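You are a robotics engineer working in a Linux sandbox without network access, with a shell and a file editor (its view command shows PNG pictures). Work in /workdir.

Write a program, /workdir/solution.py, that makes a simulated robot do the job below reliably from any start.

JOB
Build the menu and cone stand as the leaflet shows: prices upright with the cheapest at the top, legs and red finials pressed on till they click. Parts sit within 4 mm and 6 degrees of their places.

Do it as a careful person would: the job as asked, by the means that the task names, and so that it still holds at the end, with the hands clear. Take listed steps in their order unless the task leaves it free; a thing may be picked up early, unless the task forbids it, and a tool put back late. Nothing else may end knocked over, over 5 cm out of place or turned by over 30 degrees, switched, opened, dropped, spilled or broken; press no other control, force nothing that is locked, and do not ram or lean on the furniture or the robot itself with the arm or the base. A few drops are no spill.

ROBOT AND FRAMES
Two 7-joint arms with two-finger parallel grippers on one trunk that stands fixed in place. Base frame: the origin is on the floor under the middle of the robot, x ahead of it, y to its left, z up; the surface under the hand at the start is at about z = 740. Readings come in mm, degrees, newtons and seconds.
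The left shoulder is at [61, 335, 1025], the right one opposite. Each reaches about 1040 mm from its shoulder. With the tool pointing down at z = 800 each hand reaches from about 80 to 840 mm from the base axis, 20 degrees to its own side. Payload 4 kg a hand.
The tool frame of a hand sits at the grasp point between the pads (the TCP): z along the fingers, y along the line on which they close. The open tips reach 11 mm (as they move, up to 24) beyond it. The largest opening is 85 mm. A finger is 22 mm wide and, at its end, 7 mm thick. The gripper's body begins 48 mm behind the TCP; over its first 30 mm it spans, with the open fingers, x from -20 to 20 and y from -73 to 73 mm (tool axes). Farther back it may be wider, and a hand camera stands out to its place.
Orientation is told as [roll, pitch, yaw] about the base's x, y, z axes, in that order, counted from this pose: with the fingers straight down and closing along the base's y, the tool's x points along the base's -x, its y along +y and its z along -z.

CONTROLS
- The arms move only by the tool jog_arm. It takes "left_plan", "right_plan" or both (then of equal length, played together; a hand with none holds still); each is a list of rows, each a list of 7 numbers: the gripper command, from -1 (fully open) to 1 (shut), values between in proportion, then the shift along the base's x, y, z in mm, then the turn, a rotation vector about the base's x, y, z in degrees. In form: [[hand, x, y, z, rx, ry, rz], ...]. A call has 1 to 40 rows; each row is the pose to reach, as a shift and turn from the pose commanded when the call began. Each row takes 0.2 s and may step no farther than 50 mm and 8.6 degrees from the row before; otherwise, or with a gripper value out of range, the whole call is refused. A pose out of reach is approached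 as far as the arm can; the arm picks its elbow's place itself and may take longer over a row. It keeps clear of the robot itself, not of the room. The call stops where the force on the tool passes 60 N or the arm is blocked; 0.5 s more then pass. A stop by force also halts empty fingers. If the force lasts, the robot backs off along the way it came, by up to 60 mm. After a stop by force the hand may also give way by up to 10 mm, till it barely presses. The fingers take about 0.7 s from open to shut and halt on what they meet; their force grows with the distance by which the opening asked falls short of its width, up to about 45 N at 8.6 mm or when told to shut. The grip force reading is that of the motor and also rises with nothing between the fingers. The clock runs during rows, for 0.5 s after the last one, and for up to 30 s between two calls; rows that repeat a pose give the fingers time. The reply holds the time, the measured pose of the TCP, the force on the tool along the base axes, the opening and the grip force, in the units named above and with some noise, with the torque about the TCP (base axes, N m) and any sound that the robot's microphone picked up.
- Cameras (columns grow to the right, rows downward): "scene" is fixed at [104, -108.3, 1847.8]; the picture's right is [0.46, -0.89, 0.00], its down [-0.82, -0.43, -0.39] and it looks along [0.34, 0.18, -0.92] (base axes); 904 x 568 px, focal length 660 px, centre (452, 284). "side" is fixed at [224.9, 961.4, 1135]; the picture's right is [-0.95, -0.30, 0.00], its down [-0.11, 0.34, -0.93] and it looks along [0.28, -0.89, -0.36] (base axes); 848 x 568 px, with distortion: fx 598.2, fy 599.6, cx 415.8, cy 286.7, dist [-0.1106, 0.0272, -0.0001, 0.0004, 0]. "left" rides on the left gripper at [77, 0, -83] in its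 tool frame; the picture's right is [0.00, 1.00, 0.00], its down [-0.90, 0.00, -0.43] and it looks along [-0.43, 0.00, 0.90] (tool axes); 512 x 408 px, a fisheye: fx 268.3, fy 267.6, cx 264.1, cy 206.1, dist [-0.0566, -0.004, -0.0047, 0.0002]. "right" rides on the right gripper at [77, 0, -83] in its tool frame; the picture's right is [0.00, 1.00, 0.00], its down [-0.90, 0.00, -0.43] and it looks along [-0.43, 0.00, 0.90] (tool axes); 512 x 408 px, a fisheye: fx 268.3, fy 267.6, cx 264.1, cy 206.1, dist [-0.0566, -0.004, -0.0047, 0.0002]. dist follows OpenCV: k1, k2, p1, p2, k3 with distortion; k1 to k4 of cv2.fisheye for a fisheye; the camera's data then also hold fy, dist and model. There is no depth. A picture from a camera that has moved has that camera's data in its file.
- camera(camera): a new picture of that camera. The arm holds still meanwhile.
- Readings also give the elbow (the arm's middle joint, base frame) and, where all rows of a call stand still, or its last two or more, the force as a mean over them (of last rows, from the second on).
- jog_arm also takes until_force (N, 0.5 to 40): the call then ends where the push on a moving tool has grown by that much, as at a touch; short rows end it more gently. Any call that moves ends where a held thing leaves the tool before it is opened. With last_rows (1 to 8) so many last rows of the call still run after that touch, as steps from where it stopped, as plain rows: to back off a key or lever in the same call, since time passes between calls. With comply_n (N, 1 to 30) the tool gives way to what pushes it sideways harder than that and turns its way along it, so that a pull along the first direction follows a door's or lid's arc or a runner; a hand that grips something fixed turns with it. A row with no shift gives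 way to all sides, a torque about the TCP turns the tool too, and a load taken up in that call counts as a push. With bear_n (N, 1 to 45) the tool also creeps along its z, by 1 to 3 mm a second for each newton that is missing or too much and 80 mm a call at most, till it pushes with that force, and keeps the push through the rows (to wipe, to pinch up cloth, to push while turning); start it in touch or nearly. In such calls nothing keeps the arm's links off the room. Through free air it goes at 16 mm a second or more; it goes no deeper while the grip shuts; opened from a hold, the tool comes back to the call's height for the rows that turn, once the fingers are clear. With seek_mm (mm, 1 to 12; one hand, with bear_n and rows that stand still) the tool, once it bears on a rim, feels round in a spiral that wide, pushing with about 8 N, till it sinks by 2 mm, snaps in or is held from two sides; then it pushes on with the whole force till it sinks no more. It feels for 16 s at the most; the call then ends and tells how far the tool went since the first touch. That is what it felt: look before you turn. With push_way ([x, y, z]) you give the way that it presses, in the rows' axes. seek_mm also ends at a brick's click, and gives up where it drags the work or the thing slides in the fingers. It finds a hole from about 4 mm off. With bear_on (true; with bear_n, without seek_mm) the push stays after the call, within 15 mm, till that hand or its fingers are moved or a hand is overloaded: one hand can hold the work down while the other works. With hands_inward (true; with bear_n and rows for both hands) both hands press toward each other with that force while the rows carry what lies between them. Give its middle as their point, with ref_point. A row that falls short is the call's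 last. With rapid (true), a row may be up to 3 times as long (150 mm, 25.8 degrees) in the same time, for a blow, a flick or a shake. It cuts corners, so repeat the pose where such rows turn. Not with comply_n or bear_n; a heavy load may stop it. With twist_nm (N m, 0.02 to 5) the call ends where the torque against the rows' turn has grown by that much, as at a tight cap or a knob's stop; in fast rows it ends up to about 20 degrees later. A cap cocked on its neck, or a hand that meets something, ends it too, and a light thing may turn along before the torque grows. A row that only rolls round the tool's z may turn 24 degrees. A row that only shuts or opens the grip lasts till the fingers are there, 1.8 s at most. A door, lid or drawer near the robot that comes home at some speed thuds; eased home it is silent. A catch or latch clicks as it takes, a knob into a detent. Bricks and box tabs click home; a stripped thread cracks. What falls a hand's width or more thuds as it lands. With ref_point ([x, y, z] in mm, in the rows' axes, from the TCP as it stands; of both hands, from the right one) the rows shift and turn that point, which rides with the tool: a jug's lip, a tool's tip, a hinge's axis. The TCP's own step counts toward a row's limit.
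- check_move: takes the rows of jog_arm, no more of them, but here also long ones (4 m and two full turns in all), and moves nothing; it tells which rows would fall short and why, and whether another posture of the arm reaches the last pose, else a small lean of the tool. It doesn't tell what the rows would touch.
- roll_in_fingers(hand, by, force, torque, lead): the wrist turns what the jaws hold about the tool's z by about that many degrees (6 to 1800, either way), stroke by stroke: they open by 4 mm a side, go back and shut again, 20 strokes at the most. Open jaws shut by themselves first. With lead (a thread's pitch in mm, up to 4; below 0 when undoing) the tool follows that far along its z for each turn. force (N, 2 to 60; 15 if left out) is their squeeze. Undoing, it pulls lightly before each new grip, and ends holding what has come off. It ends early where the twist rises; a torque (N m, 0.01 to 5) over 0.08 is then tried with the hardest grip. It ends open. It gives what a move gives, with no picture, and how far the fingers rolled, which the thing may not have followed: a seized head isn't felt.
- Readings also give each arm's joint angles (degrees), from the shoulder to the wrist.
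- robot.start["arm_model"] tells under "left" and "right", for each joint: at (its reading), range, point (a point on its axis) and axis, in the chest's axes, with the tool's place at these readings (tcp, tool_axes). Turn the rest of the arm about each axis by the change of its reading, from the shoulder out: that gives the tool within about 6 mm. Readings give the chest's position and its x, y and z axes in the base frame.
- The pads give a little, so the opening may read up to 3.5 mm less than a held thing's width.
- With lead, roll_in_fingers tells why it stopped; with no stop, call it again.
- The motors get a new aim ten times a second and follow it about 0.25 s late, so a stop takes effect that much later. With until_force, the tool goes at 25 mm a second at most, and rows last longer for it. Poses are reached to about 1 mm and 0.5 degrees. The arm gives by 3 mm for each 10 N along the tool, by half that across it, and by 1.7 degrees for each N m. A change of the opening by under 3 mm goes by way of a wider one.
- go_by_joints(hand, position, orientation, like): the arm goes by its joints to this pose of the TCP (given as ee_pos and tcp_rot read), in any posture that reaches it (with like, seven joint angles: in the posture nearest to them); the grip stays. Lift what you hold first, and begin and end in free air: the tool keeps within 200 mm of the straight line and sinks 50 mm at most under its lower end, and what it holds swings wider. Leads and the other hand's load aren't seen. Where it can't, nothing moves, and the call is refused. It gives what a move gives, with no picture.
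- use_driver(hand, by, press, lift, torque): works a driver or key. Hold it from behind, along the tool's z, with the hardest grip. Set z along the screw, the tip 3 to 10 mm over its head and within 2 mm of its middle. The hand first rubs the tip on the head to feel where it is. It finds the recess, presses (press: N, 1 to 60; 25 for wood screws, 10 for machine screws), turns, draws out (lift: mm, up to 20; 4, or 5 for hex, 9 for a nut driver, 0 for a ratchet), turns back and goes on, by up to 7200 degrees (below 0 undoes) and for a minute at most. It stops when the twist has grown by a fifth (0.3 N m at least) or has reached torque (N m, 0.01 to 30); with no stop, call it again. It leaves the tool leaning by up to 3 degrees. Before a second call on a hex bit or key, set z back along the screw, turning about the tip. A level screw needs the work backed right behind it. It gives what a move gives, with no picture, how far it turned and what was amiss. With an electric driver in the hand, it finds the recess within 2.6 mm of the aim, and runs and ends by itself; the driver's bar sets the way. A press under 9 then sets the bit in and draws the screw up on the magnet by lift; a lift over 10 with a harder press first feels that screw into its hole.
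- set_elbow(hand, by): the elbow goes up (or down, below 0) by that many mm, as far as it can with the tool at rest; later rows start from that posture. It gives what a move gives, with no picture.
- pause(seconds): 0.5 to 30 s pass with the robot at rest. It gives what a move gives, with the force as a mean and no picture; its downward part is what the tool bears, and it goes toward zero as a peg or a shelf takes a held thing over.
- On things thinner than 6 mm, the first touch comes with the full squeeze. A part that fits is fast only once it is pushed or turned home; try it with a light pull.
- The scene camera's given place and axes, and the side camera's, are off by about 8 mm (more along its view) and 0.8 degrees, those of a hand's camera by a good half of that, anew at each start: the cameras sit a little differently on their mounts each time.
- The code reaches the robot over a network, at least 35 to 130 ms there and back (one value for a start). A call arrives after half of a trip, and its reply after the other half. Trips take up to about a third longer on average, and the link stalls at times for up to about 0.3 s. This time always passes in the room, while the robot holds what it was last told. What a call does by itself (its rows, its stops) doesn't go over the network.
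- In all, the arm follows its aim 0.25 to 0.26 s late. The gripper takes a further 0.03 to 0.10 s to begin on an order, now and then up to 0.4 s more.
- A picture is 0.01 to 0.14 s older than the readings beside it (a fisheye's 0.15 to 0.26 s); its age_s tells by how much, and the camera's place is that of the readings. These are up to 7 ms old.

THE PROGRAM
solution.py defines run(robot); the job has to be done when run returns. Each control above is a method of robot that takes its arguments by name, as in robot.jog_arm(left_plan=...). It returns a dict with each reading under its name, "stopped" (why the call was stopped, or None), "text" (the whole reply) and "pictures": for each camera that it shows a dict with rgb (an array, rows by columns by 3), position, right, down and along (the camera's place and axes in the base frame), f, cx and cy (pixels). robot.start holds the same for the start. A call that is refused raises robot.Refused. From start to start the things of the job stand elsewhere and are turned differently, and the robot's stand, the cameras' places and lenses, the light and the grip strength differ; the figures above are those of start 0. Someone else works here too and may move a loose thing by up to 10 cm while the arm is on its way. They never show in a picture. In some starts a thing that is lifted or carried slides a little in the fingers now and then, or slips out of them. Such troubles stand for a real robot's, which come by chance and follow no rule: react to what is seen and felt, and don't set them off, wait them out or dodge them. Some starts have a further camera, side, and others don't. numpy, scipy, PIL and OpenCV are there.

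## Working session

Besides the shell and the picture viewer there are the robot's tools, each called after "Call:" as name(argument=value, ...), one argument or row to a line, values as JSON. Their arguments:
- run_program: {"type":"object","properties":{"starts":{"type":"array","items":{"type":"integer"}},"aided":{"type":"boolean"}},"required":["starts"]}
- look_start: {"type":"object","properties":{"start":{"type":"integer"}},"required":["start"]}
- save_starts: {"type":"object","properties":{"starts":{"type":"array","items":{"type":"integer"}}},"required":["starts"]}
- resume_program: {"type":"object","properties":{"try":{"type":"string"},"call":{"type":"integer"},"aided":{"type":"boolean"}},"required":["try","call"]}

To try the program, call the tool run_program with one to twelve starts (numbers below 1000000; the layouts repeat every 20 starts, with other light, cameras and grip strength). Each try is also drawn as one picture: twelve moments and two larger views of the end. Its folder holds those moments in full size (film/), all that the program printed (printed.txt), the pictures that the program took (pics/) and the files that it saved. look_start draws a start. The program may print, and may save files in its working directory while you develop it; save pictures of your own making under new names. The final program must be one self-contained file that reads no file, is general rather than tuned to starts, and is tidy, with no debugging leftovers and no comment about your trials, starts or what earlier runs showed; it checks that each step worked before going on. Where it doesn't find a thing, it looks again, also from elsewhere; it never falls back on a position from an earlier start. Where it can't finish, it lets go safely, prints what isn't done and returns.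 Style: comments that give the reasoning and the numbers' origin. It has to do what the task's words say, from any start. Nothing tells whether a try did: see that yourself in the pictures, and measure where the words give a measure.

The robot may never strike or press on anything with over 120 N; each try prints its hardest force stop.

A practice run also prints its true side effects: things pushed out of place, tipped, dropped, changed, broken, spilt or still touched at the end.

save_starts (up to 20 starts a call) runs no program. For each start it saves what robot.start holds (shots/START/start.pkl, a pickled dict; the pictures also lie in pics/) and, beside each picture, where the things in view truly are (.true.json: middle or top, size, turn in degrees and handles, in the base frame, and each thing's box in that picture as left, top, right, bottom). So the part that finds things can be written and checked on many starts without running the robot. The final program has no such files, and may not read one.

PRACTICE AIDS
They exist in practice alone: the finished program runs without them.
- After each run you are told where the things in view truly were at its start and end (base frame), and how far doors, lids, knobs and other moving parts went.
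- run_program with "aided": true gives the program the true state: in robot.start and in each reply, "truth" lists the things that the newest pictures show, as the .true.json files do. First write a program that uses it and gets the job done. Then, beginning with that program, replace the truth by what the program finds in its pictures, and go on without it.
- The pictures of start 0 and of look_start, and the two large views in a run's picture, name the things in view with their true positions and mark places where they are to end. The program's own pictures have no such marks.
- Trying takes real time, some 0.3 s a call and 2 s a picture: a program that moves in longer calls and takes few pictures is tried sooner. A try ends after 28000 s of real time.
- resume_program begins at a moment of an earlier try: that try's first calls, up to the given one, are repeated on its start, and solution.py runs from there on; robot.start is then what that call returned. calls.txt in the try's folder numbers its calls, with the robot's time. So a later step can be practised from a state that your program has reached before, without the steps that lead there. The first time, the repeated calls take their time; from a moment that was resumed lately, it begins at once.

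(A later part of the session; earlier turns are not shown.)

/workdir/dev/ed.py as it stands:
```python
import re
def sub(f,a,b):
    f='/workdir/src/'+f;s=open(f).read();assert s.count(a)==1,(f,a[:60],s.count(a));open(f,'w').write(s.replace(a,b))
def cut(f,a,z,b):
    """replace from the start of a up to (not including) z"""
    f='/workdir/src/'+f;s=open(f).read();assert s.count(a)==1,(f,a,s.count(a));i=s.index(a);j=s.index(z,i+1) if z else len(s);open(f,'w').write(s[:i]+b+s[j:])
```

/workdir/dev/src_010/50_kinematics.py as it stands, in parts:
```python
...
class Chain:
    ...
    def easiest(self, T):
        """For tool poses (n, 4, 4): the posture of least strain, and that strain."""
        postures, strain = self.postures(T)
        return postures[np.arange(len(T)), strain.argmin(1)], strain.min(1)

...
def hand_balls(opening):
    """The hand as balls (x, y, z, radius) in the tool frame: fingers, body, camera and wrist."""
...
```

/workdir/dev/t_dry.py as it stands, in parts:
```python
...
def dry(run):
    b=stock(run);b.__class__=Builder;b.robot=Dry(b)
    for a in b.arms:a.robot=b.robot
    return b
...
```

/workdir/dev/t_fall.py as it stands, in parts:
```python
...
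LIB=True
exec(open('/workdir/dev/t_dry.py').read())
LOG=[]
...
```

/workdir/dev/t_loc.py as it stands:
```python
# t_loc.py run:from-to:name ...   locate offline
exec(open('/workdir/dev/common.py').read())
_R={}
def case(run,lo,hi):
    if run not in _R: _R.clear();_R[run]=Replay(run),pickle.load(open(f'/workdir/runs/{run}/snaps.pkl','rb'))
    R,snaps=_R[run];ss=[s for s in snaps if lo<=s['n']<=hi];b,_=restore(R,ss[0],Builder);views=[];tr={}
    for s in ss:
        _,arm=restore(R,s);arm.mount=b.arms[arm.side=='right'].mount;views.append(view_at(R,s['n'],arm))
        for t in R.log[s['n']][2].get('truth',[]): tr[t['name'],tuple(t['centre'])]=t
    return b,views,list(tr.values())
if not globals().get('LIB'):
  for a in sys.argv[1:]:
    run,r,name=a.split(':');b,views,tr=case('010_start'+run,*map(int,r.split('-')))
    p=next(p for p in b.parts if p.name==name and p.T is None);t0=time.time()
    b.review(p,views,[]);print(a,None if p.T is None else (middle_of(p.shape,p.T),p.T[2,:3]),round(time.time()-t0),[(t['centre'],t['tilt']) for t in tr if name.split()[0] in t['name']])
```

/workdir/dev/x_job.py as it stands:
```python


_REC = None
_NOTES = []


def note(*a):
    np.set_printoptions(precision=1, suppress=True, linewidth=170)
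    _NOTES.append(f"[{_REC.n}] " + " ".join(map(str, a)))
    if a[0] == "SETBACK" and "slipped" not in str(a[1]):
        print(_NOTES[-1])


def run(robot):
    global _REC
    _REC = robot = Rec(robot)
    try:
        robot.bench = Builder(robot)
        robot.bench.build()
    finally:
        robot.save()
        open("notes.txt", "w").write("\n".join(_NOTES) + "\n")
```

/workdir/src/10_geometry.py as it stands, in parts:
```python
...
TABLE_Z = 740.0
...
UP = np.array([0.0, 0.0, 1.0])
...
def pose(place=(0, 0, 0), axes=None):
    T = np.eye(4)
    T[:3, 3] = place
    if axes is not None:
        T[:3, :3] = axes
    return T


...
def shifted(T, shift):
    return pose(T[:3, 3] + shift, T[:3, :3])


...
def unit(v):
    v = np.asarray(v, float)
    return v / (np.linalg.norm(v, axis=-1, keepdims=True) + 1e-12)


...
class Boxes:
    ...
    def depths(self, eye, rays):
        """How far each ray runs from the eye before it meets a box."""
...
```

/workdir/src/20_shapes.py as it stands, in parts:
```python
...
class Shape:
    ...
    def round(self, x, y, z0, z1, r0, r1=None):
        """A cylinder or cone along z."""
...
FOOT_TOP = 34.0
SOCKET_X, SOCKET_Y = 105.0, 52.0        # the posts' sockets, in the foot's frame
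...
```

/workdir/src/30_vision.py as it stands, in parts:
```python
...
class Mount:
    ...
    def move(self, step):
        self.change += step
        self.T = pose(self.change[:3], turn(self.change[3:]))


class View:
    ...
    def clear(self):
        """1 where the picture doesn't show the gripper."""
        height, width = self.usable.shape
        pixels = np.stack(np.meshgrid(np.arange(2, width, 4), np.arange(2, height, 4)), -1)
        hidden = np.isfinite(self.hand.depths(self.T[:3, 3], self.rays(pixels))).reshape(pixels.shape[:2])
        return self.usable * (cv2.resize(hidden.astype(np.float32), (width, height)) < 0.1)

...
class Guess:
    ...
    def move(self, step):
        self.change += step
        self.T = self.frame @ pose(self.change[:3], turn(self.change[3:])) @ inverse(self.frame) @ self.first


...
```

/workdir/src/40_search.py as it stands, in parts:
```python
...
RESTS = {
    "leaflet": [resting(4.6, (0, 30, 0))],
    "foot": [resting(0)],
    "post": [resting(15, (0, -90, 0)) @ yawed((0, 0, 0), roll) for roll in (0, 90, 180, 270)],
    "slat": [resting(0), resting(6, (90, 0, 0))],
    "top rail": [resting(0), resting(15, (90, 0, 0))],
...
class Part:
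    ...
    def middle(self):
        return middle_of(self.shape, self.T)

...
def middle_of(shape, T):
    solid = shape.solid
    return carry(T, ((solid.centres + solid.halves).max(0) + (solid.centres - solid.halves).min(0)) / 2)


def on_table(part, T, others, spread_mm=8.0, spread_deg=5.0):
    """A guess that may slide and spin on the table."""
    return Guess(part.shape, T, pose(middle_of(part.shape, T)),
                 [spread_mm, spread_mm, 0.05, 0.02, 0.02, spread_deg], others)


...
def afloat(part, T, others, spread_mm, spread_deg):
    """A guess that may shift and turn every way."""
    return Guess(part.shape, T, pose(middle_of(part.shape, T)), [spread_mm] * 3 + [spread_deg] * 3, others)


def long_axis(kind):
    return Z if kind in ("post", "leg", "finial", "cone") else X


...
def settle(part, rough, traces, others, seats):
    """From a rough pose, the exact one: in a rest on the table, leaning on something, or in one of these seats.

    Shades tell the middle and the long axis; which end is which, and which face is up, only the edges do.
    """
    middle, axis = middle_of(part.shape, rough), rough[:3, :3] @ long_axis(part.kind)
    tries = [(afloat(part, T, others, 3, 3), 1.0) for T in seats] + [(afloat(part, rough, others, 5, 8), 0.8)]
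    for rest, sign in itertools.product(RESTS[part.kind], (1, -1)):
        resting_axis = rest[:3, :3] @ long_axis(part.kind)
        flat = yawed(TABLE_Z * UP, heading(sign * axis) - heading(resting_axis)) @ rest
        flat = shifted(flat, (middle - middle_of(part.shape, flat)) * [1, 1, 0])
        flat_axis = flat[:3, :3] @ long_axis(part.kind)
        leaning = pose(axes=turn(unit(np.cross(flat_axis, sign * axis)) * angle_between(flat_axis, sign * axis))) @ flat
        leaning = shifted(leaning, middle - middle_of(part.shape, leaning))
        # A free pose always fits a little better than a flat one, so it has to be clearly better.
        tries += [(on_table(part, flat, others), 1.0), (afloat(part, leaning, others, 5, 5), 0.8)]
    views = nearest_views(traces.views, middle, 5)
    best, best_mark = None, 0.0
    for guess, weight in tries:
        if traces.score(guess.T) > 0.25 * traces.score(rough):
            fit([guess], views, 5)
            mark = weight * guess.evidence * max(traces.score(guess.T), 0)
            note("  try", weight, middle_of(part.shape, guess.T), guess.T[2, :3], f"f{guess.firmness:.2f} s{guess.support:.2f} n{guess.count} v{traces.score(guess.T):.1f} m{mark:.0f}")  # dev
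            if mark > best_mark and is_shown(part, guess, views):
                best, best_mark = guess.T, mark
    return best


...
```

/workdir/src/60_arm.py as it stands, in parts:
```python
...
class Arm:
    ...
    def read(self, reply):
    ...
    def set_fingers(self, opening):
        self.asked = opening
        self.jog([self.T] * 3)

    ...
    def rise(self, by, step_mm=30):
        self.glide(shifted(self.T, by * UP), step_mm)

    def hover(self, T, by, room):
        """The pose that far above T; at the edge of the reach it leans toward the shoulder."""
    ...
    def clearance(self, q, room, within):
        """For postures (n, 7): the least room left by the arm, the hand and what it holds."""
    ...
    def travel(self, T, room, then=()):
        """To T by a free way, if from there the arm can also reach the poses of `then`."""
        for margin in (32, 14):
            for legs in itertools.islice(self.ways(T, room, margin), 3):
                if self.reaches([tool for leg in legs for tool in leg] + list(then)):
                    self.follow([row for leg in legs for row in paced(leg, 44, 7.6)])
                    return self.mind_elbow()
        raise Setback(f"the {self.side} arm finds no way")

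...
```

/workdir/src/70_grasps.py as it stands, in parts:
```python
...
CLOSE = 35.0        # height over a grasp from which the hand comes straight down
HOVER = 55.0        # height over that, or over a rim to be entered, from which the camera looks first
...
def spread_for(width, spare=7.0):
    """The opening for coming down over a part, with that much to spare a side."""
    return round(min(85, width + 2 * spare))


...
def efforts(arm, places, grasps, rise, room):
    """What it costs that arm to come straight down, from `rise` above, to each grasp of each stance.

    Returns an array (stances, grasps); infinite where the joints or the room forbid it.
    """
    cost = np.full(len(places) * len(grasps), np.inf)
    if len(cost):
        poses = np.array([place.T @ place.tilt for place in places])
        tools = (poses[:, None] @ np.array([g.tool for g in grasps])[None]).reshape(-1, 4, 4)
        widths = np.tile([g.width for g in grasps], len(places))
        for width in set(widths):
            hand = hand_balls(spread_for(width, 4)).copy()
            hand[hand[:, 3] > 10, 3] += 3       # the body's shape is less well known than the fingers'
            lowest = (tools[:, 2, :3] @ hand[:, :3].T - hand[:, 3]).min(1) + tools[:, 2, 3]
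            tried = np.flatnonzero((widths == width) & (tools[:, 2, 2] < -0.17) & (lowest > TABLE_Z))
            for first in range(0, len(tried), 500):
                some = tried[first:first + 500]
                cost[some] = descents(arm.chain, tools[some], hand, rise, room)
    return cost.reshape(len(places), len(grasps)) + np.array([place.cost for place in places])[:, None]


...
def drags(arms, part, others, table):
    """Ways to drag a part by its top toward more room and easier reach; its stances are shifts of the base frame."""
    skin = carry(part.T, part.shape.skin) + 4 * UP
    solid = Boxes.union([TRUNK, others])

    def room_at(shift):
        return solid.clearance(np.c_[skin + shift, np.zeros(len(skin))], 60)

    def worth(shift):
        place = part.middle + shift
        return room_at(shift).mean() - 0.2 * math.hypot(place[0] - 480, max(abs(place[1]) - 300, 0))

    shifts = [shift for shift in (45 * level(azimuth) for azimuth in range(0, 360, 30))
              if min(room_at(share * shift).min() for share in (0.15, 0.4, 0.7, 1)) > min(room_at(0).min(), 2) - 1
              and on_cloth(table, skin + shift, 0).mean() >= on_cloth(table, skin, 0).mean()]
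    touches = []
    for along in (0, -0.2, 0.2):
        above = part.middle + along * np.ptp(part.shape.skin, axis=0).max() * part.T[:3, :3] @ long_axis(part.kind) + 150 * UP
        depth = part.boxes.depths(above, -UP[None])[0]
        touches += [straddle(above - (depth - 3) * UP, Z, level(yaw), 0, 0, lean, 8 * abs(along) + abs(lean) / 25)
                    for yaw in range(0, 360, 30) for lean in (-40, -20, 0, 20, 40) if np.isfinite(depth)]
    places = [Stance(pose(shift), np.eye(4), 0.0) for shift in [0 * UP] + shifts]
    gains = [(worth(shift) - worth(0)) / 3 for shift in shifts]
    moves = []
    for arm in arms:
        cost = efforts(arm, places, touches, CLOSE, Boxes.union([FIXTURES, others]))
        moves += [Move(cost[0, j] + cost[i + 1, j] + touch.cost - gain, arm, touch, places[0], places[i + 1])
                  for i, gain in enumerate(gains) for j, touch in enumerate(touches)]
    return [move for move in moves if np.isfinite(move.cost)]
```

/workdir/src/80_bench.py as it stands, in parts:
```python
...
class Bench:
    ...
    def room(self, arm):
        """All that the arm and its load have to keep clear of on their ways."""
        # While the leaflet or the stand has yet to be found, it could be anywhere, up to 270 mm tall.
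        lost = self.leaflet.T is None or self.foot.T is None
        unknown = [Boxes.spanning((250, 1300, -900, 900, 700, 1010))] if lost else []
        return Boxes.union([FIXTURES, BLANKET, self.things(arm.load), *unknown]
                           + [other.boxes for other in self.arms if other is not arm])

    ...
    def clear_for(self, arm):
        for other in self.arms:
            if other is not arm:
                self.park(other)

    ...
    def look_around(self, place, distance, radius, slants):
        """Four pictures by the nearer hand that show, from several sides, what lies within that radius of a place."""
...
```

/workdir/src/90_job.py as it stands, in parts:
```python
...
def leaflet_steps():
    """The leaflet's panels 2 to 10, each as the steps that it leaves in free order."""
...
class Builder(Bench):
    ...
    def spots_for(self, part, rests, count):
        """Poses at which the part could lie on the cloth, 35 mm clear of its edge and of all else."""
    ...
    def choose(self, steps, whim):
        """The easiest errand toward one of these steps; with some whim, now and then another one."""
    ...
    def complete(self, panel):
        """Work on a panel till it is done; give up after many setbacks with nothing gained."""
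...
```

```bash
cd /workdir; export OMP_NUM_THREADS=1 OPENBLAS_NUM_THREADS=1; cat > /tmp/e.py <<'EOF'
exec(open('/workdir/dev/ed.py').read())
sub('40_search.py','''    """From a rough pose, the exact one: in a rest on the table, leaning on something, or in one of these seats.
''','''    """From a rough pose, the exact one: flat on the table or on what lies there, leaning, or in one of these seats.
''')
sub('40_search.py','''        tries += [(on_table(part, flat, others), 1.0), (afloat(part, leaning, others, 5, 5), 0.8)]
''','''        tries += [(on_table(part, shifted(flat, floor * UP), others), 1.0) for floor in floors]
        tries.append((afloat(part, leaning, others, 5, 5), 0.8))
''')
sub('40_search.py','''    for rest, sign in itertools.product(RESTS[part.kind], (1, -1)):
''','''    floors = {0, max(0, middle[2] - others.depths(middle, -UP[None])[0] - TABLE_Z)}
    for rest, sign in itertools.product(RESTS[part.kind], (1, -1)):
''')
EOF
python3 /tmp/e.py; V=1 timeout 500 python3 dev/t_loc2.py 45:290
```

```text
  try 0.8 [581.53 -63.54 781.41] [-0.01  0.69 -0.72] f0.25 s0.47 n732 v2.9 m200
  try 1.0 [577.23 -64.46 784.39] [0. 0. 1.] f0.28 s0.33 n777 v1.9 m-34
  try 0.8 [583.21 -63.17 778.37] [-0.04  0.12  0.99] f0.19 s0.37 n549 v1.4 m13
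  try 1.0 [577.23 -64.46 784.39] [-0. -0.  1.] f0.28 s0.33 n777 v2.1 m-38
  try 0.8 [583.21 -63.17 778.37] [ 0.04 -0.12  0.99] f0.19 s0.37 n549 v1.5 m13
  try 1.0 [582.09 -64.28 779.39] [ 0.  1. -0.] f0.35 s0.49 n772 v2.1 m228
  try 0.8 [580.14 -62.97 783.71] [-0.02  1.   -0.01] f0.26 s0.50 n783 v3.1 m293
  try 1.0 [582.09 -64.28 779.39] [-0.  1.  0.] f0.35 s0.49 n805 v2.1 m246
  try 0.8 [579.55 -60.17 784.41] [0.   1.   0.02] f0.18 s0.51 n814 v3.1 m326
45 290 purple slat 7 v3.7 [580. -61. 785.] -> (array([582., -64., 779.]), array([-0.,  1.,  0.])) [([582.0, -64.0, 780.0], 90)] 5+3s
```

```bash
cd /workdir; export OMP_NUM_THREADS=1 OPENBLAS_NUM_THREADS=1; cat > dev/t_fall2.py <<'EOF'
# dry run of single steps from cluttered poses
LIB=True
exec(open('/workdir/dev/t_dry.py').read())
LOG=[]
def note(*a):
    if a[0] in('SETBACK','=='): LOG.append(' '.join(map(str,a[1:])))
def seat_until(b,name):
    for panel in leaflet_steps():
        if panel[0].name==name: return panel
        for st in panel:
            p=next(p for p in b.parts if p.name==st.name and p.step is None);p.step=st;p.seat=st.seat;p.T=b.foot.T@st.seat
_drag=Builder.drag
def drag(s,part,move):
    T=part.T;_drag(s,part,move);part._T=move.end.T@T;LOG.append(str(move.end.T[:2,3].round()))
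Builder.drag=drag
def look_for(s,part,seats=()):
    T=part._T;part.missed=None
    n=len(s.look_around(middle_of(part.shape,T),370,180,(-30,-15,0,15,30))),len(s.look_around(middle_of(part.shape,T),240,90,(-42,-28,0,28,42)))
    LOG.append(str(n));part.T=T
Bench.look_for=look_for
def centred(p,T): return shifted(T,-middle_of(p.shape,T)*[1,1,0])
def cases(b,k):
    F=b.foot.T
    if k==0:   # slat flat on the foot in front of the posts
        panel=seat_until(b,'purple slat');p=next(p for p in b.parts if p.name=='purple slat');p.T=F@pose((0,SOCKET_Y-31,FOOT_TOP))@centred(p,RESTS['slat'][1])
    if k==1:   # posts side by side
        panel=seat_until(b,'post');p,q=[p for p in b.parts if p.kind=='post'];p.T=b.spots_for(p,RESTS['post'][:1],5)[0];q.T=p.T@pose((0,33,10))
    if k==2:   # cones rolled together
        panel=seat_until(b,'cone');p,q,r=[p for p in b.parts if p.kind=='cone'];p.T=b.spots_for(p,RESTS['cone'][:1],5)[0];q.T=p.T@pose((0,58,0));r.step=1
    if k==3:   # slat against the foot
        panel=seat_until(b,'purple slat');p=next(p for p in b.parts if p.name=='purple slat');p.T=F@pose((0,-87,0))
    if k==4:   # finial against the foot
        panel=seat_until(b,'finial');p,q=[p for p in b.parts if p.kind=='finial'];p.T=F@pose((0,-93,0))@centred(p,RESTS['finial'][1]);q.step=1
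    if k==5:   # leg lying in the recess
        panel=seat_until(b,'leg');p,q=[p for p in b.parts if p.kind=='leg'];p.T=F@pose((0,-42,30))@centred(p,RESTS['leg'][1]);q.step=1
    if k==6:   # cone on the cone rail
        panel=seat_until(b,'cone');p,q,r=[p for p in b.parts if p.kind=='cone'];p.T=F@pose((0,-42,99))@centred(p,RESTS['cone'][0]);q.step=r.step=1
    if k==7:   # cone mouth down
        panel=seat_until(b,'cone');p,q,r=[p for p in b.parts if p.kind=='cone'];p.T=b.spots_for(p,RESTS['cone'][1:],5)[0];q.step=r.step=1
    return panel[:1]
for run in sys.argv[1:]:
  for k in map(int,os.environ.get('K','01234567')):
        b=dry(run);b.dice=np.random.default_rng(5);panel=cases(b,k);LOG.clear();t0=time.time()
        for a in b.arms:a.rise(max(0,1075-a.T[2,3]))
        ok=b.complete(panel);print(run[4:],k,ok,round(time.time()-t0),'|'.join(LOG).replace(panel[0].name,'')[:260],flush=True)
EOF
(timeout 550 python3 dev/t_fall2.py 005_start0 > /tmp/a.txt 2>&1 &  timeout 550 python3 dev/t_fall2.py 007_start2 > /tmp/b.txt 2>&1; wait); tail -n 20 /tmp/a.txt /tmp/b.txt
```

```text
==> /tmp/a.txt <==
start0 0 True 40  drag 47.7|[-45.   0.]|(4, 4)| hand_over 2.1| install 0.0
start0 1 True 38  drag 35.4|[ 0. 45.]|(4, 4)| install 4.0
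start0 2 True 27  relay 7.3| install 0.0
start0 3 False 173 no hand can bring the  to its place|no hand can bring the  to its place|no hand can bring the  to its place|no hand can bring the  to its place|no hand can bring the  to its place|no hand can bring the  to its place|no hand can bring the  to its place|no hand 

==> /tmp/b.txt <==
start2 0 False 86  drag 55.2|the right arm finds no way| drag 55.2|the right arm finds no way| drag 55.2|the right arm finds no way| drag 55.2|the right arm finds no way| drag 55.2|the right arm finds no way| drag 55.2|the right arm finds no way| drag 55.2|the right arm finds n
Traceback (most recent call last):
  File "/workdir/dev/t_fall2.py", line 43, in <module>
    b=dry(run);b.dice=np.random.default_rng(5);panel=cases(b,k);LOG.clear();t0=time.time()
                                                     ~~~~~^^^^^
  File "/workdir/dev/t_fall2.py", line 27, in cases
    panel=seat_until(b,'post');p,q=[p for p in b.parts if p.kind=='post'];p.T=b.spots_for(p,RESTS['post'][:1],5)[0];q.T=p.T@pose((0,33,10))
                                                                              ~~~~~~~~~~~~~~~~~~~~~~~~~~~~~~~~~~^^^
IndexError: list index out of range
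```

```bash
cd /workdir; export OMP_NUM_THREADS=1 OPENBLAS_NUM_THREADS=1; sed -i 's/\[:1\],5)\[0\]/[:1],150)[0]/g; s/\[1:\],5)\[0\]/[1:],150)[0]/g' dev/t_fall2.py; cat > /tmp/d.py <<'EOF'
import sys;sys.argv=['x']
exec(open('/workdir/dev/t_fall2.py').read())
b=dry('007_start2');panel=cases(b,0)
for a in b.arms:a.rise(max(0,1075-a.T[2,3]))
e=b.choose(panel,0);part,move=e.arguments;arm=move.arm;tool=move.grasp.tool
print(tool,arm.side,b.foot.T)
b.clear_for(arm);arm.asked=0
H=arm.hover(shifted(tool,CLOSE*UP),HOVER,b.room(arm));print(H)
q,s=arm.chain.easiest(H[None]);print(q,s,arm.clearance(q,b.room(arm),32),arm.opening)
arm.opening=0;print(arm.clearance(q,b.room(arm),32))
EOF
python3 /tmp/d.py; (K=4567 timeout 400 python3 dev/t_fall2.py 005_start0 > /tmp/a.txt 2>&1 &  K=1245 timeout 400 python3 dev/t_fall2.py 007_start2 > /tmp/b.txt 2>&1; wait); tail -n 20 /tmp/a.txt /tmp/b.txt | cut -c1-200
```

```text
[[ -0.81   0.5   -0.3  631.26]
 [  0.47   0.87   0.17 -75.38]
 [  0.34   0.    -0.94 815.37]
 [  0.     0.     0.     1.  ]] right [[  0.06  -1.    -0.   645.51]
 [  1.     0.06   0.   -72.74]
 [ -0.    -0.     1.   740.04]
 [  0.     0.     0.     1.  ]]
[[ -0.81   0.5   -0.3  631.26]
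 [  0.47   0.87   0.17 -75.38]
 [  0.34   0.    -0.94 905.37]
 [  0.     0.     0.     1.  ]]
[[ 13.54  64.62 -16.15  27.98  -1.15 100.84 127.72]] [1.21] [14.06] 85.0
[31.88]
==> /tmp/a.txt <==
start0 4 True 324  drag 49.7|[ 0. 45.]|(4, 4)| drag 50.6|[ 0. 45.]|(4, 4)| drag 48.0|[ 0. 45.]|(4, 4)| drag 39.1|[ 0. 45.]|(4, 4)| install 1.5

==> /tmp/b.txt <==
start2 1 True 17  drag 41.1|[ 23. -39.]|(4, 4)| install 1.1
start2 2 True 23  relay 7.3| install 0.0
start2 4 True 162  drag 42.9|[ 39. -23.]|(4, 4)| relay 5.8| install 1.5
```

```bash
cd /workdir; export OMP_NUM_THREADS=1 OPENBLAS_NUM_THREADS=1; cat > /tmp/e.py <<'EOF'
exec(open('/workdir/dev/ed.py').read())
sub('60_arm.py','''        for margin in (32, 14):
''','''        if self.load is None and self.opening > self.asked + 5:     # narrower fingers pass more easily
            self.set_fingers(self.asked)
        for margin in (32, 14):
''')
sub('70_grasps.py','''hand_balls(spread_for(width, 4)).copy()''','''hand_balls(spread_for(width, 4) if width else 0).copy()''')
sub('70_grasps.py','''    for along in (0, -0.2, 0.2):
        above = part.middle + along * np.ptp(part.shape.skin, axis=0).max() * part.T[:3, :3] @ long_axis(part.kind) + 150 * UP
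''','''    length = np.ptp(part.shape.skin, axis=0).max() * part.T[:3, :3] @ long_axis(part.kind)
    for along in (0, -0.2, 0.2):
        # A touch 3.5 mm toward the open side leaves the fingers room beside a wall.
        above = part.middle + along * length + 3.5 * unit(sum(shifts, 0 * UP)) + 150 * UP
''')
EOF
python3 /tmp/e.py; timeout 300 python3 dev/t_dry.py 005_start0; dev/build.sh dev/rec.py dev/x_job.py
(K=3567 timeout 3000 python3 dev/t_fall2.py 005_start0 > /tmp/a.txt 2>&1 &  K=03567 timeout 3000 python3 dev/t_fall2.py 007_start2 > /tmp/b.txt 2>&1 &)
```

```text
The stand is built.
005_start0 [] rows s 628.7 52
2413 solution.py
```

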